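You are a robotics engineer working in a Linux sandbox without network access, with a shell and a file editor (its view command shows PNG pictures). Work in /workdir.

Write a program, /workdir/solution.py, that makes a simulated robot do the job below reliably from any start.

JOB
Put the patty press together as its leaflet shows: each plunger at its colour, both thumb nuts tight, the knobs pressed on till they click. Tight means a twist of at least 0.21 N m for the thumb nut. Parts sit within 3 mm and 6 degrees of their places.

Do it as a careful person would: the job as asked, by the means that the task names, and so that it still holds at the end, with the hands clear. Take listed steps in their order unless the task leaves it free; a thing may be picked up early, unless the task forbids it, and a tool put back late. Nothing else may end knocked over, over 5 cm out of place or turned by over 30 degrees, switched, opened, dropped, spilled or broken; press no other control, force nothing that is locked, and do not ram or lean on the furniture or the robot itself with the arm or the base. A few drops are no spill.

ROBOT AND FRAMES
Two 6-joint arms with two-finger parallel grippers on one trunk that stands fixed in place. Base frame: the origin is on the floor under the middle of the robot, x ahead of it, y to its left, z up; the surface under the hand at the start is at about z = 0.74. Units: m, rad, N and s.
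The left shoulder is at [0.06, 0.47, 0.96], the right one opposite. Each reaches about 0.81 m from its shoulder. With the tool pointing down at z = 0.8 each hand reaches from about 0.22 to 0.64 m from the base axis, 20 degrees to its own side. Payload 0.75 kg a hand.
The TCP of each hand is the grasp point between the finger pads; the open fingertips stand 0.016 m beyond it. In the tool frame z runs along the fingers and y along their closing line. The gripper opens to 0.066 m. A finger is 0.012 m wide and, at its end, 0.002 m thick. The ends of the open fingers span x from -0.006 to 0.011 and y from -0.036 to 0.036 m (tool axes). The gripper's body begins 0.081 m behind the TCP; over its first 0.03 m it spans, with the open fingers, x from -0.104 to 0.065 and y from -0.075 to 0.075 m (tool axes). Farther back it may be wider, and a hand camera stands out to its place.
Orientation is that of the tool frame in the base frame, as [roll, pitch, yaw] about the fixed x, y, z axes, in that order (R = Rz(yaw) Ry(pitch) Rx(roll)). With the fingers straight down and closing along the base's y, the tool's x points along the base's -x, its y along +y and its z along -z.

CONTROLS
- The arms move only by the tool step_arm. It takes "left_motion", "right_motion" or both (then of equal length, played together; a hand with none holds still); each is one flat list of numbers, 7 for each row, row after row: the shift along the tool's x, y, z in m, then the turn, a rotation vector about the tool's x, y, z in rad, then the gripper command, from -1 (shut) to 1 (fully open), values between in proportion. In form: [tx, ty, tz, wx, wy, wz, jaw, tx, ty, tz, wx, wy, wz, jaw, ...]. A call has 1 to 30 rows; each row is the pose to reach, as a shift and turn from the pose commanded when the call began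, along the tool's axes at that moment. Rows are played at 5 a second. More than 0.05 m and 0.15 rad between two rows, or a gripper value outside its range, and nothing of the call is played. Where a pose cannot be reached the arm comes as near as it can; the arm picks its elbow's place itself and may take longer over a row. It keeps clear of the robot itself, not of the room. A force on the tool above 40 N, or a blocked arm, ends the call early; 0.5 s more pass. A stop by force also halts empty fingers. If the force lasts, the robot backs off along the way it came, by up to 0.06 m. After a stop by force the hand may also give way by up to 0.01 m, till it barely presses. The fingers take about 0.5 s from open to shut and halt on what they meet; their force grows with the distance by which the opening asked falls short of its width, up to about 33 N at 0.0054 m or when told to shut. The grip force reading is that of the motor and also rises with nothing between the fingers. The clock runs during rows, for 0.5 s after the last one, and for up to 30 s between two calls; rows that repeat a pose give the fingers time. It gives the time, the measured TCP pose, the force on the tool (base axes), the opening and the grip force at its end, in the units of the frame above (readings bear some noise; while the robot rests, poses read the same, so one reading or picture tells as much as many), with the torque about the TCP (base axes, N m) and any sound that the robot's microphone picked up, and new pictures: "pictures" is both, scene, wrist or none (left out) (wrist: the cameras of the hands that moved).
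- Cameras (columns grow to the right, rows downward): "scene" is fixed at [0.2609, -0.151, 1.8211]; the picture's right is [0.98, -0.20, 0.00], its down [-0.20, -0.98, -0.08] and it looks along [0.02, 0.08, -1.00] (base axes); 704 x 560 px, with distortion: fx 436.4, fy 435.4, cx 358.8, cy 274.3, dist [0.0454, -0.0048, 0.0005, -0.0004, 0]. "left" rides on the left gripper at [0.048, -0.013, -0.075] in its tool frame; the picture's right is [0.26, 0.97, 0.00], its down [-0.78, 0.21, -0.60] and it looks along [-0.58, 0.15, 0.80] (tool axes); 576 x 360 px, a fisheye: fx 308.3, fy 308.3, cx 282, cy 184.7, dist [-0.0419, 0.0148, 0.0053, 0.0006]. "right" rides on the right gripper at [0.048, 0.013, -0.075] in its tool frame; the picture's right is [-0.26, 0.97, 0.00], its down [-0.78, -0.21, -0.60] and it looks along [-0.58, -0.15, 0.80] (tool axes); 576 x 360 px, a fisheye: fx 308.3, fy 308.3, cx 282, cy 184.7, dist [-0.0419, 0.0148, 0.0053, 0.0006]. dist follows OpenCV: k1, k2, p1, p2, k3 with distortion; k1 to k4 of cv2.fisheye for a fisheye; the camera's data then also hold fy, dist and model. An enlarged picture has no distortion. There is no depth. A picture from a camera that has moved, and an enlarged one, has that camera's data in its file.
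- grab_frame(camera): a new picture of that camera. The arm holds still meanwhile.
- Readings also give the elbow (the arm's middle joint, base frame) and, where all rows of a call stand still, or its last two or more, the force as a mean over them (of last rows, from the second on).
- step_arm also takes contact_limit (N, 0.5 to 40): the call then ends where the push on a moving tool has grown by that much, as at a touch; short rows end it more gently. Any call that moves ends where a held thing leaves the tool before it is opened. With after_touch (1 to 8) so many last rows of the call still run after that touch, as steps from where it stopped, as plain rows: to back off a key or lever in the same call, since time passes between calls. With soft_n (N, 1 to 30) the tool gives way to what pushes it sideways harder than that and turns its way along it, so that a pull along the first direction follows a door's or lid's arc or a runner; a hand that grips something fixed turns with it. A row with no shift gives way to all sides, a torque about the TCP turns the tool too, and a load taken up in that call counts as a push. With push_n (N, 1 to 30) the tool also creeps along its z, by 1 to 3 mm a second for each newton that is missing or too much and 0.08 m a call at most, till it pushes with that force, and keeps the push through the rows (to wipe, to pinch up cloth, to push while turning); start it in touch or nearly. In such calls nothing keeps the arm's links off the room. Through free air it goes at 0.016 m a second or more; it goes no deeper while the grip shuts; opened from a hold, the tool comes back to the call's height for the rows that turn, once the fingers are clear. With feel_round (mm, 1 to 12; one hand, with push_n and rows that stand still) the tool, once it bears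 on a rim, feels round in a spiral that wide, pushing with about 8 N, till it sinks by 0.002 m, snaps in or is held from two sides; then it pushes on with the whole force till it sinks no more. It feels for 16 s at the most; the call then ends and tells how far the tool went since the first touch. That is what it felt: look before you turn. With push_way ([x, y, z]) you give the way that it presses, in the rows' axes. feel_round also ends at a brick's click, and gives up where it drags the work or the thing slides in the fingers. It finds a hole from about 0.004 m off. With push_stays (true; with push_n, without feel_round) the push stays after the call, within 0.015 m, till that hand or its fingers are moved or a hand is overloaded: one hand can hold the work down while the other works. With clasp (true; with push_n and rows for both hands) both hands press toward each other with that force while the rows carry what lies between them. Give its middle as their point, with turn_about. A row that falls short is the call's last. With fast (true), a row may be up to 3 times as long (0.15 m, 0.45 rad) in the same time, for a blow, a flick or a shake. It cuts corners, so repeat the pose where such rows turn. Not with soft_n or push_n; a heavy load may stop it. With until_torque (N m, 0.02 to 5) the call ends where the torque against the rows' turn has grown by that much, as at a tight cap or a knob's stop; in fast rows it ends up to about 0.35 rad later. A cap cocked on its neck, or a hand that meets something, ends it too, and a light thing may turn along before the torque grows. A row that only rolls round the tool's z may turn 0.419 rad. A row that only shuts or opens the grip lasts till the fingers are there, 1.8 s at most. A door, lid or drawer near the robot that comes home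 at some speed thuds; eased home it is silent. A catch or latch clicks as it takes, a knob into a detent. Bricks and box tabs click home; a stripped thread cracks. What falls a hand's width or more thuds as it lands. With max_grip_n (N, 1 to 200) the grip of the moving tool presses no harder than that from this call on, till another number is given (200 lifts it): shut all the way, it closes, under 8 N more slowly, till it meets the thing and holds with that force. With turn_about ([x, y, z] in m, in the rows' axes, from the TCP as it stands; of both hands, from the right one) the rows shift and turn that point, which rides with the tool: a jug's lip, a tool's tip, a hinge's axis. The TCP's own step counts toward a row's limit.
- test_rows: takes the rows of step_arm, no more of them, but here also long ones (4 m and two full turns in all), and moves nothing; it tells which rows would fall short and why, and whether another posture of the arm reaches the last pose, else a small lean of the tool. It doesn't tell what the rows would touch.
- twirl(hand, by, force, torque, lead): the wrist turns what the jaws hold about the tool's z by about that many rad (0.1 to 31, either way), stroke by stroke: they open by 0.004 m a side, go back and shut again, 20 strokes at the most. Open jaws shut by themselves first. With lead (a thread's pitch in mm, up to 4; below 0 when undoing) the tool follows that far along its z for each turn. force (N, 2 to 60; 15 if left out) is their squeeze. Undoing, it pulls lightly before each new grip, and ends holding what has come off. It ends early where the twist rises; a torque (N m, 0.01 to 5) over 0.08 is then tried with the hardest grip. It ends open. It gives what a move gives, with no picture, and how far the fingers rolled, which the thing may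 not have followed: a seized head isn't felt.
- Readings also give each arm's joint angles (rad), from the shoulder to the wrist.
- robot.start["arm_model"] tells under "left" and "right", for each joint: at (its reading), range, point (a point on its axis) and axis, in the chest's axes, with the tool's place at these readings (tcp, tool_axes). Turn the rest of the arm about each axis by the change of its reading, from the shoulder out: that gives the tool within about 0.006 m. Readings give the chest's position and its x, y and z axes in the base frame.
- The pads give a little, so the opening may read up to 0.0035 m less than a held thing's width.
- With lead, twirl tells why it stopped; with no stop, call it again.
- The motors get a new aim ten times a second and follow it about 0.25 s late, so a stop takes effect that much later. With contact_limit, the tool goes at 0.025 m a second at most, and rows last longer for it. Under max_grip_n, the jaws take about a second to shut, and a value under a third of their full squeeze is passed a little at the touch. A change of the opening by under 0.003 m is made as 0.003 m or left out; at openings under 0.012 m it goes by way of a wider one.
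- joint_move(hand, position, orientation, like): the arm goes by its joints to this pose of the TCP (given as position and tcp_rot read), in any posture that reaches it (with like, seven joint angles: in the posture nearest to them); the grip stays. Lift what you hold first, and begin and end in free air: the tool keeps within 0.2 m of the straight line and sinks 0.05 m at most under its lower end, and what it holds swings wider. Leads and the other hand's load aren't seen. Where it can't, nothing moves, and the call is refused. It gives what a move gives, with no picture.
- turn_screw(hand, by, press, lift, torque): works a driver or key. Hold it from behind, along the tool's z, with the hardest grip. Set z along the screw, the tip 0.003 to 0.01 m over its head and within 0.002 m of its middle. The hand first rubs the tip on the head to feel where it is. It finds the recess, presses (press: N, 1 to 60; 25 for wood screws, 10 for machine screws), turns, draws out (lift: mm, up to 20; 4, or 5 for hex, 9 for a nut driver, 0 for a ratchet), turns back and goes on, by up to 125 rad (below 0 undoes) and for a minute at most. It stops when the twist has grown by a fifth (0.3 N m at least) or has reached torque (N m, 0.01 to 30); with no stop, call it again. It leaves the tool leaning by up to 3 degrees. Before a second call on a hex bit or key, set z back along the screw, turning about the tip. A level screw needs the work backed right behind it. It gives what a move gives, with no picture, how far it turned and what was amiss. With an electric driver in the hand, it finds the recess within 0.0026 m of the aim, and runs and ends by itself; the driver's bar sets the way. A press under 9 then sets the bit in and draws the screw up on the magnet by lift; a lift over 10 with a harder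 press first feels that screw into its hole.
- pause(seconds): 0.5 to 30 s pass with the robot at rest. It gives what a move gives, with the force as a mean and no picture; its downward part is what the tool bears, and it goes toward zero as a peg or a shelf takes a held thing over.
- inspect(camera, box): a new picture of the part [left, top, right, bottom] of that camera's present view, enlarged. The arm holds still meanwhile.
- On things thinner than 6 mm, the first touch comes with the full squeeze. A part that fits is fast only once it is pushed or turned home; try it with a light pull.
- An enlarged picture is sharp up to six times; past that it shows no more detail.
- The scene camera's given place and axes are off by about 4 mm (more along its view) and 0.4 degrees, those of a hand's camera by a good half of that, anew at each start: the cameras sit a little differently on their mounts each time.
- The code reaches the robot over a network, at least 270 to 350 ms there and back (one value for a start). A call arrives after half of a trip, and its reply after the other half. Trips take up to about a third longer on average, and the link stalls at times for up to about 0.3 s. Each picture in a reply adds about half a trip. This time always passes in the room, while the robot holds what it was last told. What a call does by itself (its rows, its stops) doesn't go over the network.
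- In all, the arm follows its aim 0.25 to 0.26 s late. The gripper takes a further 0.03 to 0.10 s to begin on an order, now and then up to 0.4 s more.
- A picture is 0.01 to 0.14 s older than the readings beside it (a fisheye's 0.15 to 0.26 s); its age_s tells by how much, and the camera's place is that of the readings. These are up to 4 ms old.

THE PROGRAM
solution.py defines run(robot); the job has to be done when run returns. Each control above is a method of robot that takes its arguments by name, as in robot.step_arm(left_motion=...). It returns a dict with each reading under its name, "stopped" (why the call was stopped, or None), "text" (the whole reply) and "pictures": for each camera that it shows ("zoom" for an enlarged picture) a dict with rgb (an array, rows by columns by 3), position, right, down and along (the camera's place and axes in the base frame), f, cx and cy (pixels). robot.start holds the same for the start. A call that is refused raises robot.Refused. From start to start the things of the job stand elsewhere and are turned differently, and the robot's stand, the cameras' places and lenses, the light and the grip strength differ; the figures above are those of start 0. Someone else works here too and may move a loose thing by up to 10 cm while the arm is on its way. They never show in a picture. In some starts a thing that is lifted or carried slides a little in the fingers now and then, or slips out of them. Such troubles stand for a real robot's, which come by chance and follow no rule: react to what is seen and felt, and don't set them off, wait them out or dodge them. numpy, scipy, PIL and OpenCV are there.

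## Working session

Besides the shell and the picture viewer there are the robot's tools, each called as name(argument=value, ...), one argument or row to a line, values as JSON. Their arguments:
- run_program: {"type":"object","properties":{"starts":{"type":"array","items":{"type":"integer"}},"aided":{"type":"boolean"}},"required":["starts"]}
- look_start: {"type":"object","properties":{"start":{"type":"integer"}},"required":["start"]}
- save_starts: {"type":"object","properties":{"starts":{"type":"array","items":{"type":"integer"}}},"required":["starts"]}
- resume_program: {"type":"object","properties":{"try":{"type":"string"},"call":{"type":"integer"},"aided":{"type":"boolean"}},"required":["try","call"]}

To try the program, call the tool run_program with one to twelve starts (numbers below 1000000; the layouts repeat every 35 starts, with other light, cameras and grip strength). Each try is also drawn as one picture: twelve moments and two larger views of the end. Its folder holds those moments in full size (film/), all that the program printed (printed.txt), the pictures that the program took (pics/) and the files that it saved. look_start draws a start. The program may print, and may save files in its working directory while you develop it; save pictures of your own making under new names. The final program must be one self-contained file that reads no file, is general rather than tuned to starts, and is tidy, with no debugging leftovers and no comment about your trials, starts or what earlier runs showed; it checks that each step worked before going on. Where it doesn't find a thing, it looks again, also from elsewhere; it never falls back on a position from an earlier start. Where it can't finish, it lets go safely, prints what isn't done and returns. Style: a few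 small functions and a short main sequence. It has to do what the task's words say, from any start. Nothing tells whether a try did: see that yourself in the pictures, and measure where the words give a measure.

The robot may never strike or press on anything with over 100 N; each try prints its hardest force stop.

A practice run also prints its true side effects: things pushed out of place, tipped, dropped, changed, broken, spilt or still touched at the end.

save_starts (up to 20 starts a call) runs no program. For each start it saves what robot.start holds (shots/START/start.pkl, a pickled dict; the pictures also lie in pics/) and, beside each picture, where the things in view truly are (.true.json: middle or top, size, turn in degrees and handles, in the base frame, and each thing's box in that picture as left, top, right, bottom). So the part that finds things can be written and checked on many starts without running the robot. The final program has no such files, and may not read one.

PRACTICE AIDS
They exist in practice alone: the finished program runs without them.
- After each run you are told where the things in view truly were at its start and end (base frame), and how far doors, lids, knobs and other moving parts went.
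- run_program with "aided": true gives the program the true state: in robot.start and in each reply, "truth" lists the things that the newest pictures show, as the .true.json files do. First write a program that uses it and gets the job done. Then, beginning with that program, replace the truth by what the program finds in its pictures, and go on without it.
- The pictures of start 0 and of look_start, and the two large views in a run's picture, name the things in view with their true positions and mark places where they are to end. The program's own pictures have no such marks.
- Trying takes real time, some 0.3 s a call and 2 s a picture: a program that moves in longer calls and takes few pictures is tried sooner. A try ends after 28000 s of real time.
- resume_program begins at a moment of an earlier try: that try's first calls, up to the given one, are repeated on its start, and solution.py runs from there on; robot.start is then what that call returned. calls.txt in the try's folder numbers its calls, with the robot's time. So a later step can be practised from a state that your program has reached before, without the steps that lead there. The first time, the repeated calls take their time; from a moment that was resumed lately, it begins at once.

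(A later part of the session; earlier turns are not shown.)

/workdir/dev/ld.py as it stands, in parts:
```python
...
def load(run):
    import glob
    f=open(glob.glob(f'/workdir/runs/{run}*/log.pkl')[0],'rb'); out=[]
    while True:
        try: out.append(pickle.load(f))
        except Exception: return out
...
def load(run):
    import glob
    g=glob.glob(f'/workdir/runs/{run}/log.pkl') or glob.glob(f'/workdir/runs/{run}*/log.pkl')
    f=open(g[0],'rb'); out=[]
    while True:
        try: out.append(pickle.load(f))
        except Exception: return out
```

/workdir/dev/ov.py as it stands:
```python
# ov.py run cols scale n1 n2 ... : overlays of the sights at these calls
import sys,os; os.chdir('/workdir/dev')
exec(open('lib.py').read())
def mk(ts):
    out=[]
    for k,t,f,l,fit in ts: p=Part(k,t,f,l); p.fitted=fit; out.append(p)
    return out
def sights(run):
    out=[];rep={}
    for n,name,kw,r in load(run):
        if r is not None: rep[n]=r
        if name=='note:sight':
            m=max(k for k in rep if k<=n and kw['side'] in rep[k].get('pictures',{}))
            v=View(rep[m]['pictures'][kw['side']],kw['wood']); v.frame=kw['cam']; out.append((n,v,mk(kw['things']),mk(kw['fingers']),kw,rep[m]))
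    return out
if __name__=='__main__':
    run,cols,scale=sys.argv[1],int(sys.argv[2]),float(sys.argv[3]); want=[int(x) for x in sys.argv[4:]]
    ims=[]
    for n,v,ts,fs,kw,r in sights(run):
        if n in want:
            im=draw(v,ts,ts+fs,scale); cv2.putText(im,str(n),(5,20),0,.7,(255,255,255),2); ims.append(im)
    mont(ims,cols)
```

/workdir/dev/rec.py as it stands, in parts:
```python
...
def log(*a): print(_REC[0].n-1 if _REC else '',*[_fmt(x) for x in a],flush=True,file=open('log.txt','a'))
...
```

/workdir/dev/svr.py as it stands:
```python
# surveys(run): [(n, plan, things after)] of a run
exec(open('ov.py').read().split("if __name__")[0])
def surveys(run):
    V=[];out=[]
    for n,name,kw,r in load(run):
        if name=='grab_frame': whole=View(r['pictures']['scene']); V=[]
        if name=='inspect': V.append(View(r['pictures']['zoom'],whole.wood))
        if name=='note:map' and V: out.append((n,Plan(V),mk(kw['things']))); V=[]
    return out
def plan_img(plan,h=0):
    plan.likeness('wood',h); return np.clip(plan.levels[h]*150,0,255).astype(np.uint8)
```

run_program(
  starts=[41,42,43,44,45,46,47,48],
  aided=true,
)

```text
start 41: the program ran to its end; ended at 809 s after 251 calls; force stops 0; side effects: none; picture: runs/027_start41/film.png
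truly, at the start (base frame, m): ejector disc middle [0.3, 0.324, 0.747], turned -16.0 degrees; mould ring middle [0.32, 0.197, 0.761], turned 2.0 degrees; red plunger middle [0.438, -0.208, 0.792], turned 64.0 degrees; ejector disc middle [0.466, 0.319, 0.747], turned -83.0 degrees; mould ring middle [0.455, 0.168, 0.761], turned -72.0 degrees; yellow plunger middle [0.301, -0.219, 0.792], turned -117.0 degrees; ejector disc middle [0.612, -0.12, 0.747], turned -81.0 degrees; mould ring middle [0.611, 0.111, 0.761], turned -149.0 degrees; green plunger middle [0.518, -0.215, 0.792], turned -91.0 degrees; bridge bar middle [0.365, -0.007, 0.746], turned -93.0 degrees; spacer tube middle [0.527, 0.175, 0.767], turned -94.0 degrees; spacer tube middle [0.544, -0.29, 0.767], turned 48.0 degrees; red plunger knob middle [0.306, -0.337, 0.753], turned 23.0 degrees; yellow plunger knob middle [0.454, -0.296, 0.753], turned 167.0 degrees; green plunger knob middle [0.62, -0.248, 0.753], turned -54.0 degrees; thumb nut middle [0.306, 0.121, 0.747], turned 100.0 degrees
truly, at the end (base frame, m): ejector disc middle [0.47, 0.041, 0.761], turned 61.0 degrees; mould ring middle [0.398, 0.068, 0.769], turned -32.0 degrees; red plunger middle [0.438, -0.208, 0.792], turned 64.0 degrees; ejector disc middle [0.47, -0.025, 0.761], turned 178.0 degrees; mould ring middle [0.455, 0.168, 0.761], turned -72.0 degrees; yellow plunger middle [0.301, -0.219, 0.792], turned -117.0 degrees; ejector disc middle [0.469, -0.091, 0.761], turned -122.0 degrees; mould ring middle [0.469, -0.091, 0.775], turned -149.0 degrees; green plunger middle [0.518, -0.215, 0.792], turned -91.0 degrees; bridge bar middle [0.365, -0.007, 0.746], turned -93.0 degrees; spacer tube middle [0.527, 0.175,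 0.767], turned -94.0 degrees; spacer tube middle [0.544, -0.29, 0.767], turned 48.0 degrees; red plunger knob middle [0.306, -0.337, 0.753], turned 23.0 degrees; yellow plunger knob middle [0.454, -0.296, 0.753], turned 167.0 degrees; green plunger knob middle [0.62, -0.248, 0.753], turned -54.0 degrees; thumb nut middle [0.306, 0.121, 0.747], turned 100.0 degrees
Looking again: dev drop.
Looking again: dev drop.
Looking again: the ring is not where it was.
Looking again: the ring is not where it was.
Looking again: a ring is missing.
Looking again: a ring is missing.
Stopped, as dev: missing twice. Not done: ring, plunger, spacer, bar, nut, knob.

start 42: the program ran to its end; ended at 3144 s after 1187 calls; force stops 0; side effects: none; picture: runs/027_start42/film.png
truly, at the start (base frame, m): ejector disc middle [0.536, 0.426, 0.747], turned 20.0 degrees; mould ring middle [0.641, 0.01, 0.761], turned 63.0 degrees; red plunger middle [0.457, -0.145, 0.792], turned -98.0 degrees; ejector disc middle [0.619, 0.433, 0.747], turned 124.0 degrees; mould ring middle [0.669, 0.281, 0.761], turned -30.0 degrees; yellow plunger middle [0.351, -0.064, 0.792], turned -82.0 degrees; ejector disc middle [0.437, 0.364, 0.747], turned -34.0 degrees; mould ring middle [0.312, 0.431, 0.761], turned -103.0 degrees; green plunger middle [0.674, -0.068, 0.792], turned 175.0 degrees; bridge bar middle [0.412, 0.129, 0.746], turned -100.0 degrees; spacer tube middle [0.332, 0.029, 0.767], turned -145.0 degrees; spacer tube middle [0.654, -0.183, 0.767], turned -157.0 degrees; red plunger knob middle [0.355, -0.213, 0.753], turned -134.0 degrees; yellow plunger knob middle [0.43, -0.218, 0.753], turned 45.0 degrees; green plunger knob middle [0.567, -0.158, 0.753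], turned -71.0 degrees; thumb nut middle [0.328, 0.158, 0.747], turned 101.0 degrees
truly, at the end (base frame, m): mould ring middle [0.521, 0.075, 0.775], turned -5.0 degrees; red plunger middle [0.52, 0.14, 0.821], turned -68.0 degrees; mould ring middle [0.521, 0.009, 0.775], turned -59.0 degrees; yellow plunger middle [0.521, 0.075, 0.821], turned -60.0 degrees; mould ring middle [0.52, 0.14, 0.775], turned -63.0 degrees; green plunger middle [0.521, 0.009, 0.821], turned 121.0 degrees; bridge bar middle [0.52, 0.074, 0.815], turned -89.0 degrees; spacer tube middle [0.519, 0.193, 0.781], turned -118.0 degrees; spacer tube middle [0.522, -0.044, 0.781], turned -131.0 degrees; red plunger knob middle [0.52, 0.14, 0.876], turned 61.0 degrees; yellow plunger knob middle [0.521, 0.075, 0.876], turned 81.0 degrees; green plunger knob middle [0.521, 0.009, 0.876], turned -56.0 degrees; thumb nut middle [0.519, 0.192, 0.828], turned 119.0 degrees; thumb nut middle [0.521, -0.044, 0.828], turned 69.0 degrees; ketchup sample middle [0.405, 0.585, 0.76], turned -90.0 degrees; burger sauce sample middle [0.405, 0.503, 0.76], turned -90.0 degrees
Looking again: dev drop.
Looking again: dev drop.
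Looking again: dev drop.
Looking again: dev drop.
Looking again: dev drop.
Looking again: dev drop.
The patty press is put together.

start 43: the program ran to its end; ended at 1046 s after 405 calls; force stops 0; side effects: none; picture: runs/027_start43/film.png
truly, at the start (base frame, m): ejector disc middle [0.609, 0.268, 0.747], turned -137.0 degrees; mould ring middle [0.31, 0.111, 0.761], turned 145.0 degrees; red plunger middle [0.5, -0.255, 0.792], turned -74.0 degrees; ejector disc middle [0.61, 0.167, 0.747], turned -47.0 degrees; mould ring middle [0.637, 0.039, 0.761], turned 65.0 degrees; yellow plunger middle [0.367, -0.249, 0.792], turned 107.0 degrees; ejector disc middle [0.632, -0.065, 0.747], turned -149.0 degrees; mould ring middle [0.375, 0.2, 0.761], turned -2.0 degrees; green plunger middle [0.536, -0.339, 0.792], turned 93.0 degrees; bridge bar middle [0.414, 0.012, 0.746], turned -87.0 degrees; spacer tube middle [0.604, -0.194, 0.767], turned 61.0 degrees; spacer tube middle [0.431, -0.238, 0.767], turned -26.0 degrees; red plunger knob middle [0.347, -0.357, 0.753], turned 107.0 degrees; yellow plunger knob middle [0.416, -0.345, 0.753], turned -61.0 degrees; green plunger knob middle [0.546, -0.409, 0.753], turned -86.0 degrees; thumb nut middle [0.355, -0.042, 0.747], turned 165.0 degrees
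truly, at the end (base frame, m): ejector disc middle [0.52, -0.141, 0.761], turned 153.0 degrees; mould ring middle [0.521, -0.141, 0.775], turned 135.0 degrees; red plunger middle [0.521, -0.008, 0.821], turned -40.0 degrees; ejector disc middle [0.52, -0.008, 0.761], turned -63.0 degrees; mould ring middle [0.521, -0.074, 0.775], turned 62.0 degrees; yellow plunger middle [0.521, -0.073, 0.821], turned 112.0 degrees; mould ring middle [0.521, -0.008, 0.775], turned 11.0 degrees; green plunger middle [0.521, -0.141, 0.821], turned 113.0 degrees; bridge bar middle [0.414, 0.012, 0.746], turned -87.0 degrees; spacer tube middle [0.598, -0.096, 0.751], turned -23.0 degrees; spacer tube middle [0.52, -0.193, 0.781], turned -25.0 degrees; red plunger knob middle [0.347, -0.357, 0.753], turned 107.0 degrees; yellow plunger knob middle [0.416, -0.345, 0.753], turned -61.0 degrees; green plunger knob middle [0.546, -0.409, 0.753], turned -86.0 degrees; thumb nut middle [0.355, -0.042, 0.747], turned 165.0 degrees; thumb nut middle [0.356, -0.148, 0.747], turned -11.0 degrees
Looking again: the disc is not where it was.
Looking again: dev drop.
Looking again: dev drop.
Looking again: dev drop.
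Looking again: dev drop.
Looking again: no way was found to bring a spacer to its place.
Looking again: no way was found to bring a spacer to its place.
Stopped, as dev: missing twice. Not done: spacer, bar, nut, knob.

start 44: the program ran to its end; ended at 2991 s after 1088 calls; force stops 0; side effects: none; picture: runs/027_start44/film.png
truly, at the start (base frame, m): ejector disc middle [0.449, 0.307, 0.747], turned 50.0 degrees; mould ring middle [0.305, 0.179, 0.761], turned -45.0 degrees; red plunger middle [0.406, -0.218, 0.792], turned 39.0 degrees; ejector disc middle [0.396, 0.189, 0.747], turned -75.0 degrees; mould ring middle [0.709, 0.224, 0.761], turned -20.0 degrees; yellow plunger middle [0.305, -0.183, 0.792], turned 123.0 degrees; ejector disc middle [0.617, 0.204, 0.747], turned -49.0 degrees; mould ring middle [0.585, -0.08, 0.761], turned 93.0 degrees; green plunger middle [0.52, -0.227, 0.792], turned -139.0 degrees; bridge bar middle [0.378, -0.021, 0.746], turned -87.0 degrees; spacer tube middle [0.565, 0.074, 0.767], turned -154.0 degrees; spacer tube middle [0.527, -0.301, 0.767], turned -136.0 degrees; red plunger knob middle [0.343, -0.295, 0.753], turned 100.0 degrees; yellow plunger knob middle [0.47, -0.334, 0.753], turned 70.0 degrees; green plunger knob middle [0.594, -0.311, 0.753], turned -28.0 degrees; thumb nut middle [0.305, 0.036, 0.747], turned -81.0 degrees
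truly, at the end (base frame, m): mould ring middle [0.469, 0.041, 0.775], turned -37.0 degrees; red plunger middle [0.469, 0.04, 0.821], turned 53.0 degrees; mould ring middle [0.469, -0.026, 0.775], turned -46.0 degrees; yellow plunger middle [0.469, -0.025, 0.821], turned 134.0 degrees; mould ring middle [0.469, -0.091, 0.775], turned 168.0 degrees; green plunger middle [0.469, -0.092, 0.821], turned -123.0 degrees; bridge bar middle [0.469, -0.026, 0.815], turned -90.0 degrees; spacer tube middle [0.47, 0.092, 0.781], turned -159.0 degrees; spacer tube middle [0.469, -0.144, 0.781], turned -97.0 degrees; red plunger knob middle [0.469, 0.04, 0.876], turned 149.0 degrees; yellow plunger knob middle [0.469, -0.025, 0.876], turned 108.0 degrees; green plunger knob middle [0.469, -0.092, 0.876], turned -2.0 degrees; thumb nut middle [0.47, 0.093, 0.828], turned -74.0 degrees; thumb nut middle [0.468, -0.143, 0.828], turned -50.0 degrees; ketchup sample middle [0.355, 0.485, 0.76], turned -90.0 degrees; white plug middle [0.451, -0.594, 0.747], turned -90.0 degrees
Looking again: dev drop.
Looking again: dev drop.
Looking again: dev drop.
Looking again: dev drop.
Looking again: dev drop.
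Looking again: stopped in row 22 (right hand): the held thing left the tool; the commanded pose is now the measured one.
Looking again: the red knob is not where it was.
Looking again: dev drop.
The patty press is put together.

start 45: the program ran to its end; ended at 1282 s after 507 calls; force stops 0; side effects: none; picture: runs/027_start45/film.png
truly, at the start (base frame, m): ejector disc middle [0.568, 0.115, 0.747], turned -49.0 degrees; mould ring middle [0.307, 0.216, 0.761], turned -160.0 degrees; red plunger middle [0.458, -0.254, 0.792], turned 154.0 degrees; ejector disc middle [0.554, 0.218, 0.747], turned -27.0 degrees; mould ring middle [0.429, 0.195, 0.761], turned 11.0 degrees; yellow plunger middle [0.327, -0.286, 0.792], turned -5.0 degrees; ejector disc middle [0.58, 0.315, 0.747], turned -138.0 degrees; mould ring middle [0.648, -0.139, 0.761], turned 23.0 degrees; green plunger middle [0.555, -0.23, 0.792], turned -51.0 degrees; bridge bar middle [0.385, 0.011, 0.746], turned -92.0 degrees; spacer tube middle [0.564, -0.118, 0.767], turned -156.0 degrees; spacer tube middle [0.579, -0.036, 0.767], turned 81.0 degrees; red plunger knob middle [0.309, -0.349, 0.753], turned 1.0 degrees; yellow plunger knob middle [0.428, -0.326, 0.753], turned 20.0 degrees; green plunger knob middle [0.615, -0.321, 0.753], turned 51.0 degrees; thumb nut middle [0.315, -0.012, 0.747], turned -143.0 degrees
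truly, at the end (base frame, m): mould ring middle [0.469, 0.041, 0.775], turned -163.0 degrees; red plunger middle [0.469, 0.041, 0.821], turned 167.0 degrees; mould ring middle [0.47, -0.025, 0.775], turned -2.0 degrees; yellow plunger middle [0.469, -0.025, 0.821], turned -7.0 degrees; mould ring middle [0.471, -0.09, 0.775], turned -23.0 degrees; green plunger middle [0.47, -0.09, 0.821], turned -35.0 degrees; bridge bar middle [0.385, 0.011, 0.746], turned -92.0 degrees; spacer tube middle [0.619, -0.121, 0.751], turned 44.0 degrees; spacer tube middle [0.469, 0.093, 0.781], turned 125.0 degrees; red plunger knob middle [0.309, -0.349, 0.753], turned 1.0 degrees; yellow plunger knob middle [0.428, -0.326, 0.753], turned 20.0 degrees; green plunger knob middle [0.615, -0.321, 0.753], turned 51.0 degrees; thumb nut middle [0.315, -0.012, 0.747], turned -143.0 degrees; thumb nut middle [0.378, -0.204, 0.747], turned 160.0 degrees; ketchup sample middle [0.355, 0.485, 0.76], turned -90.0 degrees; white plug middle [0.451, -0.594, 0.747], turned -90.0 degrees
Looking again: the disc is not where it was.
Looking again: dev drop.
Looking again: dev drop.
Looking again: dev drop.
Looking again: dev drop.
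Looking again: no way was found to bring a spacer to its place.
Looking again: no way was found to bring a spacer to its place.
Stopped, as dev: missing twice. Not done: spacer, bar, nut, knob.

start 46: the program ran to its end; ended at 1004 s after 400 calls; force stops 0; side effects: none; picture: runs/027_start46/film.png
truly, at the start (base frame, m): ejector disc middle [0.485, 0.364, 0.747], turned -139.0 degrees; mould ring middle [0.357, 0.025, 0.761], turned 170.0 degrees; red plunger middle [0.462, -0.201, 0.792], turned -93.0 degrees; ejector disc middle [0.656, 0.23, 0.747], turned -165.0 degrees; mould ring middle [0.542, 0.235, 0.761], turned -126.0 degrees; yellow plunger middle [0.383, -0.176, 0.792], turned 118.0 degrees; ejector disc middle [0.704, 0.368, 0.747], turned 149.0 degrees; mould ring middle [0.648, 0.037, 0.761], turned -176.0 degrees; green plunger middle [0.561, -0.216, 0.792], turned -88.0 degrees; bridge bar middle [0.433, 0.031, 0.746], turned -90.0 degrees; spacer tube middle [0.39, 0.278, 0.767], turned -109.0 degrees; spacer tube middle [0.638, -0.067, 0.767], turned -166.0 degrees; red plunger knob middle [0.415, -0.276, 0.753], turned -39.0 degrees; yellow plunger knob middle [0.548, -0.28, 0.753], turned -48.0 degrees; green plunger knob middle [0.638, -0.258, 0.753], turned -175.0 degrees; thumb nut middle [0.405, 0.213, 0.747], turned 104.0 degrees
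truly, at the end (base frame, m): mould ring middle [0.521, 0.025, 0.775], turned -175.0 degrees; red plunger middle [0.521, 0.091, 0.821], turned -45.0 degrees; mould ring middle [0.521, 0.091, 0.775], turned -137.0 degrees; yellow plunger middle [0.522, 0.026, 0.821], turned 140.0 degrees; mould ring middle [0.52, -0.041, 0.775], turned 162.0 degrees; green plunger middle [0.52, -0.04, 0.821], turned -72.0 degrees; bridge bar middle [0.433, 0.031, 0.746], turned -90.0 degrees; spacer tube middle [0.519, 0.143, 0.781], turned -116.0 degrees; spacer tube middle [0.601, -0.074, 0.751], turned -77.0 degrees; red plunger knob middle [0.415, -0.276, 0.753], turned -39.0 degrees; yellow plunger knob middle [0.548, -0.28, 0.753], turned -48.0 degrees; green plunger knob middle [0.638, -0.258, 0.753], turned -175.0 degrees; thumb nut middle [0.405, 0.213, 0.747], turned 104.0 degrees; thumb nut middle [0.357, -0.072, 0.747], turned -40.0 degrees; ketchup sample middle [0.405, 0.535, 0.76], turned -90.0 degrees; burger sauce sample middle [0.405, 0.453, 0.76], turned -90.0 degrees
Looking again: dev drop.
Looking again: dev drop.
Looking again: dev drop.
Looking again: dev drop.
Looking again: no way was found to bring a spacer to its place.
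Looking again: no way was found to bring a spacer to its place.
Stopped, as dev: missing twice. Not done: spacer, bar, nut, knob.

start 47: the program ran to its end; ended at 3309 s after 1266 calls; force stops 0; side effects: none; picture: runs/027_start47/film.png
truly, at the start (base frame, m): ejector disc middle [0.305, 0.346, 0.747], turned -120.0 degrees; mould ring middle [0.391, 0.484, 0.761], turned -175.0 degrees; red plunger middle [0.472, -0.081, 0.792], turned 24.0 degrees; ejector disc middle [0.492, 0.407, 0.747], turned -10.0 degrees; mould ring middle [0.601, 0.467, 0.761], turned -133.0 degrees; yellow plunger middle [0.346, -0.058, 0.792], turned 131.0 degrees; ejector disc middle [0.29, 0.249, 0.747], turned 113.0 degrees; mould ring middle [0.616, 0.361, 0.761], turned 119.0 degrees; green plunger middle [0.607, 0.024, 0.792], turned 70.0 degrees; bridge bar middle [0.375, 0.138, 0.746], turned -85.0 degrees; spacer tube middle [0.568, 0.147, 0.767], turned 114.0 degrees; spacer tube middle [0.544, 0.348, 0.767], turned -4.0 degrees; red plunger knob middle [0.482, -0.182, 0.753], turned 69.0 degrees; yellow plunger knob middle [0.394, -0.171, 0.753], turned 6.0 degrees; green plunger knob middle [0.547, -0.11, 0.753], turned 105.0 degrees; thumb nut middle [0.298, 0.145, 0.747], turned -17.0 degrees
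truly, at the end (base frame, m): mould ring middle [0.471, 0.191, 0.775], turned 153.0 degrees; red plunger middle [0.47, 0.19, 0.821], turned 76.0 degrees; mould ring middle [0.471, 0.125, 0.775], turned -174.0 degrees; yellow plunger middle [0.47, 0.126, 0.821], turned 151.0 degrees; mould ring middle [0.471, 0.059, 0.775], turned 94.0 degrees; green plunger middle [0.471, 0.059, 0.821], turned -143.0 degrees; bridge bar middle [0.471, 0.126, 0.815], turned -90.0 degrees; spacer tube middle [0.47, 0.243, 0.781], turned 167.0 degrees; spacer tube middle [0.471, 0.006, 0.781], turned -59.0 degrees; red plunger knob middle [0.47, 0.19, 0.876], turned 108.0 degrees; yellow plunger knob middle [0.47, 0.126, 0.876], turned 43.0 degrees; green plunger knob middle [0.471, 0.059, 0.876], turned 128.0 degrees; thumb nut middle [0.47, 0.243, 0.828], turned -28.0 degrees; thumb nut middle [0.472, 0.007, 0.828], turned -74.0 degrees; burger sauce sample middle [0.355, 0.553, 0.76], turned -90.0 degrees; ketchup sample middle [0.355, 0.635, 0.76], turned -90.0 degrees
Looking again: dev drop.
Looking again: the disc is not where it was.
Looking again: dev drop.
Looking again: dev drop.
Looking again: dev drop.
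Looking again: stopped in row 7 (right hand): the held thing left the tool; the commanded pose is now the measured one.
Looking again: dev drop.
Looking again: dev drop.
The patty press is put together.

start 48: the program ran to its end; ended at 2892 s after 1105 calls; force stops 0; side effects: none; picture: runs/027_start48/film.png
truly, at the start (base frame, m): ejector disc middle [0.386, 0.421, 0.747], turned 25.0 degrees; mould ring middle [0.345, 0.271, 0.761], turned -110.0 degrees; red plunger middle [0.421, -0.122, 0.792], turned 91.0 degrees; ejector disc middle [0.552, 0.325, 0.747], turned 91.0 degrees; mould ring middle [0.293, 0.171, 0.761], turned 163.0 degrees; yellow plunger middle [0.308, -0.126, 0.792], turned 168.0 degrees; ejector disc middle [0.648, 0.316, 0.747], turned -30.0 degrees; mould ring middle [0.599, 0.031, 0.761], turned 166.0 degrees; green plunger middle [0.517, -0.116, 0.792], turned -132.0 degrees; bridge bar middle [0.384, 0.075, 0.746], turned -91.0 degrees; spacer tube middle [0.566, 0.213, 0.767], turned 174.0 degrees; spacer tube middle [0.598, -0.083, 0.767], turned 101.0 degrees; red plunger knob middle [0.311, -0.232, 0.753], turned -65.0 degrees; yellow plunger knob middle [0.393, -0.239, 0.753], turned -91.0 degrees; green plunger knob middle [0.657, -0.069, 0.753], turned 19.0 degrees; thumb nut middle [0.275, 0.301, 0.747], turned 171.0 degrees
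truly, at the end (base frame, m): mould ring middle [0.472, 0.075, 0.775], turned -118.0 degrees; red plunger middle [0.469, 0.142, 0.821], turned 137.0 degrees; mould ring middle [0.469, 0.142, 0.775], turned 178.0 degrees; yellow plunger middle [0.472, 0.075, 0.821], turned 180.0 degrees; mould ring middle [0.472, 0.01, 0.775], turned 148.0 degrees; green plunger middle [0.472, 0.01, 0.821], turned -121.0 degrees; bridge bar middle [0.471, 0.076, 0.815], turned -90.0 degrees; spacer tube middle [0.471, 0.193, 0.781], turned 167.0 degrees; spacer tube middle [0.471, -0.043, 0.781], turned -20.0 degrees; red plunger knob middle [0.469, 0.142, 0.876], turned -32.0 degrees; yellow plunger knob middle [0.472, 0.075, 0.876], turned -37.0 degrees; green plunger knob middle [0.472, 0.01, 0.876], turned 34.0 degrees; thumb nut middle [0.47, 0.193, 0.828], turned -77.0 degrees; thumb nut middle [0.471, -0.043, 0.828], turned 109.0 degrees; ketchup sample middle [0.355, 0.585, 0.76], turned -90.0 degrees; burger sauce sample middle [0.355, 0.503, 0.76], turned -90.0 degrees
Looking again: dev drop.
Looking again: the disc is not where it was.
Looking again: dev drop.
Looking again: dev drop.
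Looking again: dev drop.
Looking again: dev drop.
Looking again: dev drop.
The patty press is put together.
```

```bash
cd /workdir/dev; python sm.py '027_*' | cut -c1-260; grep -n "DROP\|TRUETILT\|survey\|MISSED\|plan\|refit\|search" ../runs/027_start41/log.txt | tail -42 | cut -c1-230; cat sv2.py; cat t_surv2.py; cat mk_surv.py
```

```text
027_start41 
   !30 dev drop
    di di di ri[q0.0@121] 
   !149 dev drop
    S16 S16 S16 S16 S16 S16 S16 S16 S16 S16 S16 S17 
   !178 the ring is not where it was
    S16 S16 S16 S16 S16 S17 
   !198 the ring is not where it was
    S16 S16 S16 S16 S16 S16 S16 S16 S16 S16 S16 S16 
   !223 a ring is missing
    S16 S16 S16 S16 S16 S16 S16 S16 S16 S16 S16 S16 
   !248 a ring is missing
    {'thud'} []
027_start42 ri* 
   !59 dev drop
    di di di 
   !143 dev drop
    ri ri[q0.46@173] ri[q0.47@193] 
   !235 dev drop
    pl* pl* pl* pl pl pl 
   !425 dev drop
    sp sp ba(4@500) nu T2152:-0.21 T91:-0.39 T11:-0.35 
   !784 dev drop
    nu T2193:-0.47 T15:-0.45 
   !1004 dev drop
    kn* kn* kn P20 kn P24 kn P20 {'snap', 'thud'} []
027_start43 
   !23 the disc is not where it was
    
   !44 dev drop
    di* di di di ri 
   !188 dev drop
    ri ri 
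   !264 dev drop
    pl pl pl 
   !354 dev drop
    sp 
   !392 no way was found to bring a spacer to its place
    
   !405 no way was found to bring a spacer to its place
    {'thud'} []
027_start44 S16 S16 S17 di(2@19) 
   !48 dev drop
    di(2@60) di(2@77) ri 
   !147 dev drop
    ri* ri* ri* ri ri[q0.0@262] pl 
   !328 dev drop
    pl[q0.47@340] pl sp 
   !436 dev drop
    sp ba(5@484) 
   !560 dev drop
    nu T2224:-0.33 T5:-0.46 nu T2175:-0.43 T2:-0.17 S16 S16 S16 S16 S16 S16 S16 S17 
   !920 stopped in row 22 (right hand): the held thing left the tool; the commanded pose is now the measured one
    
   !936 the red knob is not where it was
    
   !963 dev drop
    kn P20 kn[q0.0@1015] P24 kn[q0.0@1053] P24 {'snap', 'thud'} []
027_start45 
   !23 the disc is not where it was
    di* 
   !75 dev drop
    di di di 
   !172 dev drop
    ri[q0.0@185] ri ri pl 
   !287 dev drop
    pl* pl* pl pl sp* 
   !457 dev drop
    sp 
   !494 no way was found to bring a spacer to its place
    
   !507 no way was found to bring a spacer to its place
    {'thud'} []
027_start46 
   !34 dev drop
    di(2@47) di(2@68) di ri[q0.0@112] 
   !141 dev drop
    ri ri pl* 
   !249 dev drop
    pl pl pl 
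   !348 dev drop
    sp 
   !387 no way was found to bring a spacer to its place
    
   !400 no way was found to bring a spacer to its place
    set() []
027_start47 
   !34 dev drop
    
   !47 the disc is not where it was
    di di di(3@94) 
   !141 dev drop
    ri ri[q0.0@172] ri[q0.0@191] 
   !239 dev drop
    pl* pl* pl* pl pl pl 
   !423 dev drop
    sp* sp* sp* sp sp 
   !599 stopped in row 7 (right hand): the held thing left the tool; the commanded pose is now the measured one
    ba nu T2231:-0.24 T10:-0.26 
   !882 dev drop
    nu T2174:-0.30 T17:-0.28 
   !1113 dev drop
    kn* kn P16 kn P16 kn[q0.0@1228] P28 {'snap', 'thud'} []
027_start48 di 
   !47 dev drop
    di 
   !78 the disc is not where it was
    di 
   !131 dev drop
    ri[q0.0@144] ri[q0.0@160] ri pl* 
   !245 dev drop
    pl pl pl 
   !348 dev drop
    sp* sp sp ba nu(3@496) T2176:-0.36 T22:-0.41 
   !725 dev drop
    nu T2187:-0.41 T90:-0.34 T1:-0.26 kn P20 
   !963 dev drop
    kn* kn* kn[q0.0@1036] P24 kn P24 {'snap', 'thud'} []
227:191 search 16
231:192 search 16
235:193 search 16
239:194 search 16
243:195 search 16
247:196 search 17
248:196 TRUETILT [('mould ring', [0.398, 0.068, 0.769], 21)]
249:196 plan ring 6.11 [[right 35.27 56.00 [1.62 -0.14] [1.52 -2.48]]] relay
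254:198 refit ring 0.15 [-0.76 2.41 0.00 0.00 0.00 -1.21] 173
255:198 MISSED the ring is not where it was
257:210 survey kept 16
258:210 survey 16 [0.47 -0.03 0.74] []
262:211 search 16
266:212 search 16
270:213 search 16
274:214 search 16
278:215 search 16
282:216 search 16
287:218 search 16
291:219 search 16
295:220 search 16
299:221 search 16
303:222 search 16
307:223 search 16
308:223 TRUETILT [('mould ring', [0.398, 0.068, 0.769], 21)]
309:223 MISSED a ring is missing
311:235 survey kept 16
312:235 survey 16 [0.47 -0.03 0.74] []
316:236 search 16
320:237 search 16
324:238 search 16
328:239 search 16
332:240 search 16
336:241 search 16
341:243 search 16
345:244 search 16
349:245 search 16
353:246 search 16
357:247 search 16
361:248 search 16
362:248 TRUETILT [('mould ring', [0.398, 0.068, 0.769], 21)]
363:248 MISSED a ring is missing
# sv2.py run:call:x:y ... : crops of the survey views round a spot, with the map's edges
exec(open('svr.py').read())
ims=[]
for a in sys.argv[1:]:
    run,n,x,y=a.split(':'); p=np.array([float(x),float(y),.76])
    m,plan,ts=min(surveys(run),key=lambda s:abs(s[0]-int(n)))
    v=max(plan.views,key=lambda v:np.minimum(v.project(p),v.size-v.project(p)).min())
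    im=draw(v,ts,ts,1); c=v.project(p).astype(int); im=np.pad(im,((170,170),(170,170),(0,0)))
    ims.append(im[c[1]:c[1]+340,c[0]:c[0]+340].copy())
mont(ims,3,scale=1.2)
# find_parts on the logged surveys (/tmp/surv.pkl) against the truth
exec(open('ov.py').read().split("if __name__")[0])
import pickle,time
S=pickle.load(open(os.environ.get('SURV','/tmp/surv.pkl'),'rb'))
def case(s):
    plan=Plan([View(p,s['wood']) for p in s['V']]); ts=mk(s['things']); known=[ts[0]]+[t for t in ts[1:] if t.fitted]
    sh=Plan.xy.shape[:2]; fo=Foreign(np.zeros(sh,bool) if s['cells'] is None else np.unpackbits(s['cells'])[:sh[0]*sh[1]].reshape(sh)>0)
    f=[x for x in S if x['run']==s['run']][0]
    fo=Foreign(np.zeros(sh,bool) if f is s else foreign_cells(Plan([View(p,f['wood']) for p in f['V']]),mk(f['things'])))
    return plan,known,fo
def check(s,verbose=False):
    plan,known,fo=case(s); t0=time.time(); P=find_parts(plan,known,fo); dt=time.time()-t0
    T=[t for t in s['truth'] if not any(k.kind==t['kind'] and norm(k.middle-t['centre'])<.025 for k in known)]
    if not T: return
    pairs=[(min(P,key=lambda p:norm(p.middle-t['centre'])+(p.kind!=t['kind'])),t) for t in T]
    d=np.array([p.middle-t['centre'] for p,t in pairs]); off=np.median(d,0)*(1,1,0); out=[]
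    for (p,t),e in zip(pairs,d):
        a,b=tilt_of(p.frame)/DEG,t['tilt']
        if p.kind in('ring','spacer'): a,b=min(a,180-a),min(b,180-b)
        bad=norm(e-off)>.007 or abs(a-b)>6 or p.kind!=t['kind']
        q=Fit(plan.views,[p],known+P,p.place.copy(),[0]*6,(2,)).quality
        if bad or b>3 or q<.8: out.append(f"{'BAD ' if bad else ''}{t['kind']} {b:.0f}>{a:.0f} e{norm(e-off)*1e3:.0f} q{q:.2f}")
    print(s['run'],s['n'],len(known)-1+len(P),f'{dt:.0f}s','; '.join(out),flush=True)
if __name__=='__main__':
    if ':' in sys.argv[1]:
        DEBUG=True; r,n=sys.argv[1].split(':'); check([s for s in S if s['run']==r and s['n']==int(n)][0])
    else:
        for s in S[int(sys.argv[1])::2]: check(s)
# collects surveys with truth: first of each run and all with a tilted loose part
exec(open('ov.py').read().split("if __name__")[0])
import pickle
KIND={'ejector disc':'disc','mould ring':'ring','bridge bar':'bar','spacer tube':'spacer','thumb nut':'nut'}
def kind_of(n): return KIND.get(n) or ('knob' if 'plunger knob' in n else 'plunger' if n.endswith(' plunger') else None)
out=[]
for pat in sys.argv[1:]:
  for d in sorted(glob.glob(f'/workdir/runs/{pat}')):
    run=os.path.basename(d); V=[];T=[];first=True;seen=[];cells=None
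    for n,name,kw,r in load(run):
        if name=='grab_frame': whole=r['pictures']['scene']; V=[];T=[]
        if name=='inspect' and kw['camera']=='scene':
            V.append(r['pictures']['zoom'])
            for t in r.get('truth') or []:
                if kind_of(t['name']) and not any(t['name']==u['name'] and norm(np.subtract(t['centre'],u['centre']))<.006 for u in T): T.append(t)
        if name=='note:state' and kw['state'] and 'foreign' in kw['state']: cells=kw['state']['foreign']
        if name=='note:map' and V:
            odd=[(t['name'],tuple(np.round(t['centre'],2))) for t in T if t['tilt']>8 and not (t['tilt']>172 and kind_of(t['name']) in('ring','spacer'))]
            if first or any(o not in seen for o in odd):
                out.append(dict(run=run,n=n,wood=View(whole).wood,V=V,things=kw['things'],truth=[dict(t,kind=kind_of(t['name'])) for t in T],cells=cells)); print(run,n,len(T),odd)
            seen+=odd; first=False; V=[]
pickle.dump(out,open('/tmp/surv.pkl','wb'))
```

```bash
cd /workdir/dev; python sv2.py 027_start41:161:0.398:0.068 027_start44:12:0.305:0.179 027_start44:880:0.343:-0.295; grep -n "survey\|search\|TRUETILT\|MISSED\|plan " ../runs/027_start44/log.txt | sed -n '1,6p' | cut -c1-200;  awk '$1>=870 && $1<=940' ../runs/027_start44/log.txt | grep "survey\|search\|TRUETILT\|MISSED\|plan \|refit" | cut -c1-200
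```

```text
1:11 survey kept 0
2:11 survey 16 [0.47 -0.02 0.74] []
6:12 search 16
10:13 search 16
14:14 search 17
25:19 plan disc 2.94 [[left 36.00 36.00 [1.40 0.61] [0.83 0.36]]] 
876 refit nut 0.58 [0.01 -0.07 -0.03 0.03 0.03 -0.00] 68
877 refit nut 0.57 [0.01 0.01 -0.02 0.03 0.03 -0.00] 79
897 survey kept 16
897 survey 16 [0.47 -0.02 0.74] []
898 search 16
899 search 16
900 search 16
901 search 16
903 search 16
905 search 16
906 search 16
907 search 17
907 TRUETILT [('mould ring', [0.469, -0.09, 0.775], 180)]
907 plan red knob 2.40 [[right 0.00 0.00 [2.21 1.82] [1.29 1.85]]] relay
908 refit red knob 0.98 [0.01 0.01 0.00 0.00 0.00 0.00] 64
909 refit red knob 1.00 [0.00 0.00 0.00 0.00 0.00 0.00] 73
920 MISSED stopped in row 22 (right hand): the held thing left the tool; the commanded pose is now the measured one
934 survey kept 16
934 survey 17 [0.47 -0.02 0.74] [[red knob 65.00 [365.42 -30.04 750.51]]]
934 TRUETILT [('mould ring', [0.469, -0.09, 0.775], 180), ('red plunger knob', [0.355, -0.047, 0.756], 61)]
934 plan red knob 2.07 [[right 22.48 44.00 [1.75 2.63] [1.20 2.65]]] relay
936 refit red knob 0.31 [0.76 0.13 0.00 0.00 -0.00 2.05] 59
936 MISSED the red knob is not where it was
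```

View /workdir/pics/a.png

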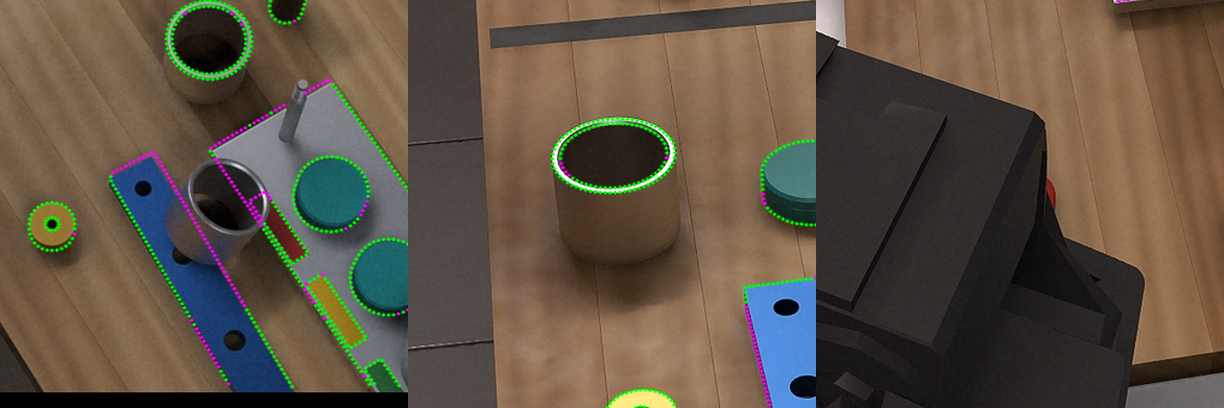

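```bash
cd /workdir/dev; export OMP_NUM_THREADS=1; python - <<'E'
import glob,pickle,numpy as np
np.set_printoptions(suppress=True,precision=2,linewidth=200)
for d in sorted(glob.glob('/workdir/runs/02[24567]_*/log.pkl')):
    st=pickle.load(open(d,'rb'))[3]; p=st['pictures']['scene']
    print(d.split('/')[3],np.array(p['position']),round(p['f']),end=' | ')
E
cp /tmp/surv.pkl /tmp/surv_old.pkl; python mk_surv.py '026_*' '027_*' | cut -c1-200; cp /tmp/surv.pkl /tmp/surv_new.pkl
```

```text
022_start1 [0.26 0.05 1.82] 663 | 022_start11 [ 0.21 -0.07  1.78] 468 | 022_start3 [0.29 0.   1.84] 453 | 022_start4 [ 0.32 -0.17  1.82] 525 | 022_start8 [ 0.1  -0.21  2.12] 752 | 022_start9 [0.23 0.05 1.79] 527 | 024_start0 [ 0.26 -0.15  1.82] 436 | 024_start10 [ 0.28 -0.08  1.83] 496 | 024_start12 [ 0.03 -0.07  2.09] 752 | 024_start13 [0.25 0.19 1.83] 454 | 024_start2 [ 0.12 -0.14  1.79] 502 | 024_start5 [ 0.11 -0.32  2.13] 752 | 024_start6 [ 0.27 -0.16  1.83] 503 | 024_start7 [0.27 0.18 1.83] 536 | 025_start14 [ 0.11 -0.05  1.8 ] 470 | 025_start15 [ 0.06 -0.01  2.08] 752 | 025_start16 [ 0.   -0.08  2.14] 752 | 025_start17 [ 0.15 -0.17  1.82] 455 | 025_start18 [0.09 0.1  2.15] 752 | 025_start19 [ 0.24 -0.31  1.89] 572 | 026_start35 [ 0.2  -0.19  1.8 ] 482 | 026_start36 [0.25 0.02 1.82] 588 | 026_start37 [0.14 0.1  2.15] 666 | 026_start38 [ 0.24 -0.18  1.79] 485 | 026_start39 [0.3  0.08 1.83] 479 | 026_start40 [ 0.12 -0.21  1.78] 602 | 027_start41 [ 0.12 -0.2   1.79] 419 | 027_start42 [ 0.32 -0.1   1.81] 542 | 027_start43 [ 0.08 -0.14  2.13] 752 | 027_start44 [ 0.29 -0.71  1.46] 607 | 027_start45 [ 0.12 -0.4   1.88] 575 | 027_start46 [ 0.16 -0.06  1.77] 511 | 027_start47 [0.25 0.15 1.8 ] 441 | 027_start48 [ 0.16 -0.1   1.8 ] 467 | 026_start35 11 16 []
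026_start36 11 16 []
026_start37 11 16 []
026_start38 11 16 []
026_start39 11 16 []
026_start40 11 16 []
027_start41 11 16 []
027_start41 162 16 [('mould ring', (np.float64(0.4), np.float64(0.07), np.float64(0.77)))]
027_start42 11 16 []
027_start42 248 16 [('green plunger', (np.float64(0.57), np.float64(-0.04), np.float64(0.76)))]
027_start42 276 16 [('green plunger', (np.float64(0.61), np.float64(-0.23), np.float64(0.76)))]
027_start42 1017 14 [('red plunger knob', (np.float64(0.41), np.float64(-0.06), np.float64(0.76)))]
027_start43 11 16 []
027_start43 367 16 [('spacer tube', (np.float64(0.6), np.float64(-0.1), np.float64(0.75)))]
027_start44 11 16 []
027_start44 160 16 [('mould ring', (np.float64(0.56), np.float64(-0.13), np.float64(0.77)))]
027_start44 187 16 [('mould ring', (np.float64(0.29), np.float64(-0.11), np.float64(0.77)))]
027_start44 934 14 [('red plunger knob', (np.float64(0.36), np.float64(-0.05), np.float64(0.76)))]
027_start45 11 16 []
027_start45 300 16 [('yellow plunger', (np.float64(0.6), np.float64(-0.17), np.float64(0.76)))]
027_start45 329 16 [('yellow plunger', (np.float64(0.31), np.float64(-0.16), np.float64(0.75)))]
027_start45 470 16 [('spacer tube', (np.float64(0.62), np.float64(-0.12), np.float64(0.75)))]
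027_start46 11 16 []
027_start46 361 14 [('spacer tube', (np.float64(0.6), np.float64(-0.07), np.float64(0.75)))]
027_start47 11 16 []
027_start47 252 16 [('green plunger', (np.float64(0.53), np.float64(-0.02), np.float64(0.76)))]
027_start47 308 16 [('green plunger', (np.float64(0.59), np.float64(-0.16), np.float64(0.75)))]
027_start47 436 16 [('spacer tube', (np.float64(0.44), np.float64(-0.03), np.float64(0.76)))]
027_start47 469 14 [('spacer tube', (np.float64(0.39), np.float64(-0.1), np.float64(0.75)))]
027_start48 11 16 []
027_start48 361 14 [('spacer tube', (np.float64(0.56), np.float64(-0.11), np.float64(0.75)))]
```

save_starts(
  starts=[70,71,72,73,74,75,76,77,78,79,80,81,82,83,84,85,86,87,88,89],
)

```text
shots/70: start.pkl, pics/000_scene.true.json, pics/000_right.true.json, pics/000_left.true.json
shots/71: start.pkl, pics/000_scene.true.json, pics/000_right.true.json, pics/000_left.true.json
shots/72: start.pkl, pics/000_scene.true.json, pics/000_right.true.json, pics/000_left.true.json
shots/73: start.pkl, pics/000_scene.true.json, pics/000_right.true.json, pics/000_left.true.json
shots/74: start.pkl, pics/000_scene.true.json, pics/000_right.true.json, pics/000_left.true.json
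shots/75: start.pkl, pics/000_scene.true.json, pics/000_right.true.json, pics/000_left.true.json
shots/76: start.pkl, pics/000_scene.true.json, pics/000_right.true.json, pics/000_left.true.json
shots/77: start.pkl, pics/000_scene.true.json, pics/000_right.true.json, pics/000_left.true.json
shots/78: start.pkl, pics/000_scene.true.json, pics/000_right.true.json, pics/000_left.true.json
shots/79: start.pkl, pics/000_scene.true.json, pics/000_right.true.json, pics/000_left.true.json
shots/80: start.pkl, pics/000_scene.true.json, pics/000_right.true.json, pics/000_left.true.json
shots/81: start.pkl, pics/000_scene.true.json, pics/000_right.true.json, pics/000_left.true.json
shots/82: start.pkl, pics/000_scene.true.json, pics/000_right.true.json, pics/000_left.true.json
shots/83: start.pkl, pics/000_scene.true.json, pics/000_right.true.json, pics/000_left.true.json
shots/84: start.pkl, pics/000_scene.true.json, pics/000_right.true.json, pics/000_left.true.json
shots/85: start.pkl, pics/000_scene.true.json, pics/000_right.true.json, pics/000_left.true.json
shots/86: start.pkl, pics/000_scene.true.json, pics/000_right.true.json, pics/000_left.true.json
shots/87: start.pkl, pics/000_scene.true.json, pics/000_right.true.json, pics/000_left.true.json
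shots/88: start.pkl, pics/000_scene.true.json, pics/000_right.true.json, pics/000_left.true.json
shots/89: start.pkl, pics/000_scene.true.json, pics/000_right.true.json, pics/000_left.true.json
```

save_starts(
  starts=[105,106,107,108,109,110,111,112,113,114,115,116,117,118,119,120,121,122,123,124],
)

```text
shots/105: start.pkl, pics/000_scene.true.json, pics/000_right.true.json, pics/000_left.true.json
shots/106: start.pkl, pics/000_scene.true.json, pics/000_right.true.json, pics/000_left.true.json
shots/107: start.pkl, pics/000_scene.true.json, pics/000_right.true.json, pics/000_left.true.json
shots/108: start.pkl, pics/000_scene.true.json, pics/000_right.true.json, pics/000_left.true.json
shots/109: start.pkl, pics/000_scene.true.json, pics/000_right.true.json, pics/000_left.true.json
shots/110: start.pkl, pics/000_scene.true.json, pics/000_right.true.json, pics/000_left.true.json
shots/111: start.pkl, pics/000_scene.true.json, pics/000_right.true.json, pics/000_left.true.json
shots/112: start.pkl, pics/000_scene.true.json, pics/000_right.true.json, pics/000_left.true.json
shots/113: start.pkl, pics/000_scene.true.json, pics/000_right.true.json, pics/000_left.true.json
shots/114: start.pkl, pics/000_scene.true.json, pics/000_right.true.json, pics/000_left.true.json
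shots/115: start.pkl, pics/000_scene.true.json, pics/000_right.true.json, pics/000_left.true.json
shots/116: start.pkl, pics/000_scene.true.json, pics/000_right.true.json, pics/000_left.true.json
shots/117: start.pkl, pics/000_scene.true.json, pics/000_right.true.json, pics/000_left.true.json
shots/118: start.pkl, pics/000_scene.true.json, pics/000_right.true.json, pics/000_left.true.json
shots/119: start.pkl, pics/000_scene.true.json, pics/000_right.true.json, pics/000_left.true.json
shots/120: start.pkl, pics/000_scene.true.json, pics/000_right.true.json, pics/000_left.true.json
shots/121: start.pkl, pics/000_scene.true.json, pics/000_right.true.json, pics/000_left.true.json
shots/122: start.pkl, pics/000_scene.true.json, pics/000_right.true.json, pics/000_left.true.json
shots/123: start.pkl, pics/000_scene.true.json, pics/000_right.true.json, pics/000_left.true.json
shots/124: start.pkl, pics/000_scene.true.json, pics/000_right.true.json, pics/000_left.true.json
```

save_starts(
  starts=[140,141,142,143,144,145,146,147,148,149,150,151,152,153,154,155,156,157,158,159],
)

```text
shots/140: start.pkl, pics/000_scene.true.json, pics/000_right.true.json, pics/000_left.true.json
shots/141: start.pkl, pics/000_scene.true.json, pics/000_right.true.json, pics/000_left.true.json
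shots/142: start.pkl, pics/000_scene.true.json, pics/000_right.true.json, pics/000_left.true.json
shots/143: start.pkl, pics/000_scene.true.json, pics/000_right.true.json, pics/000_left.true.json
shots/144: start.pkl, pics/000_scene.true.json, pics/000_right.true.json, pics/000_left.true.json
shots/145: start.pkl, pics/000_scene.true.json, pics/000_right.true.json, pics/000_left.true.json
shots/146: start.pkl, pics/000_scene.true.json, pics/000_right.true.json, pics/000_left.true.json
shots/147: start.pkl, pics/000_scene.true.json, pics/000_right.true.json, pics/000_left.true.json
shots/148: start.pkl, pics/000_scene.true.json, pics/000_right.true.json, pics/000_left.true.json
shots/149: start.pkl, pics/000_scene.true.json, pics/000_right.true.json, pics/000_left.true.json
shots/150: start.pkl, pics/000_scene.true.json, pics/000_right.true.json, pics/000_left.true.json
shots/151: start.pkl, pics/000_scene.true.json, pics/000_right.true.json, pics/000_left.true.json
shots/152: start.pkl, pics/000_scene.true.json, pics/000_right.true.json, pics/000_left.true.json
shots/153: start.pkl, pics/000_scene.true.json, pics/000_right.true.json, pics/000_left.true.json
shots/154: start.pkl, pics/000_scene.true.json, pics/000_right.true.json, pics/000_left.true.json
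shots/155: start.pkl, pics/000_scene.true.json, pics/000_right.true.json, pics/000_left.true.json
shots/156: start.pkl, pics/000_scene.true.json, pics/000_right.true.json, pics/000_left.true.json
shots/157: start.pkl, pics/000_scene.true.json, pics/000_right.true.json, pics/000_left.true.json
shots/158: start.pkl, pics/000_scene.true.json, pics/000_right.true.json, pics/000_left.true.json
shots/159: start.pkl, pics/000_scene.true.json, pics/000_right.true.json, pics/000_left.true.json
```

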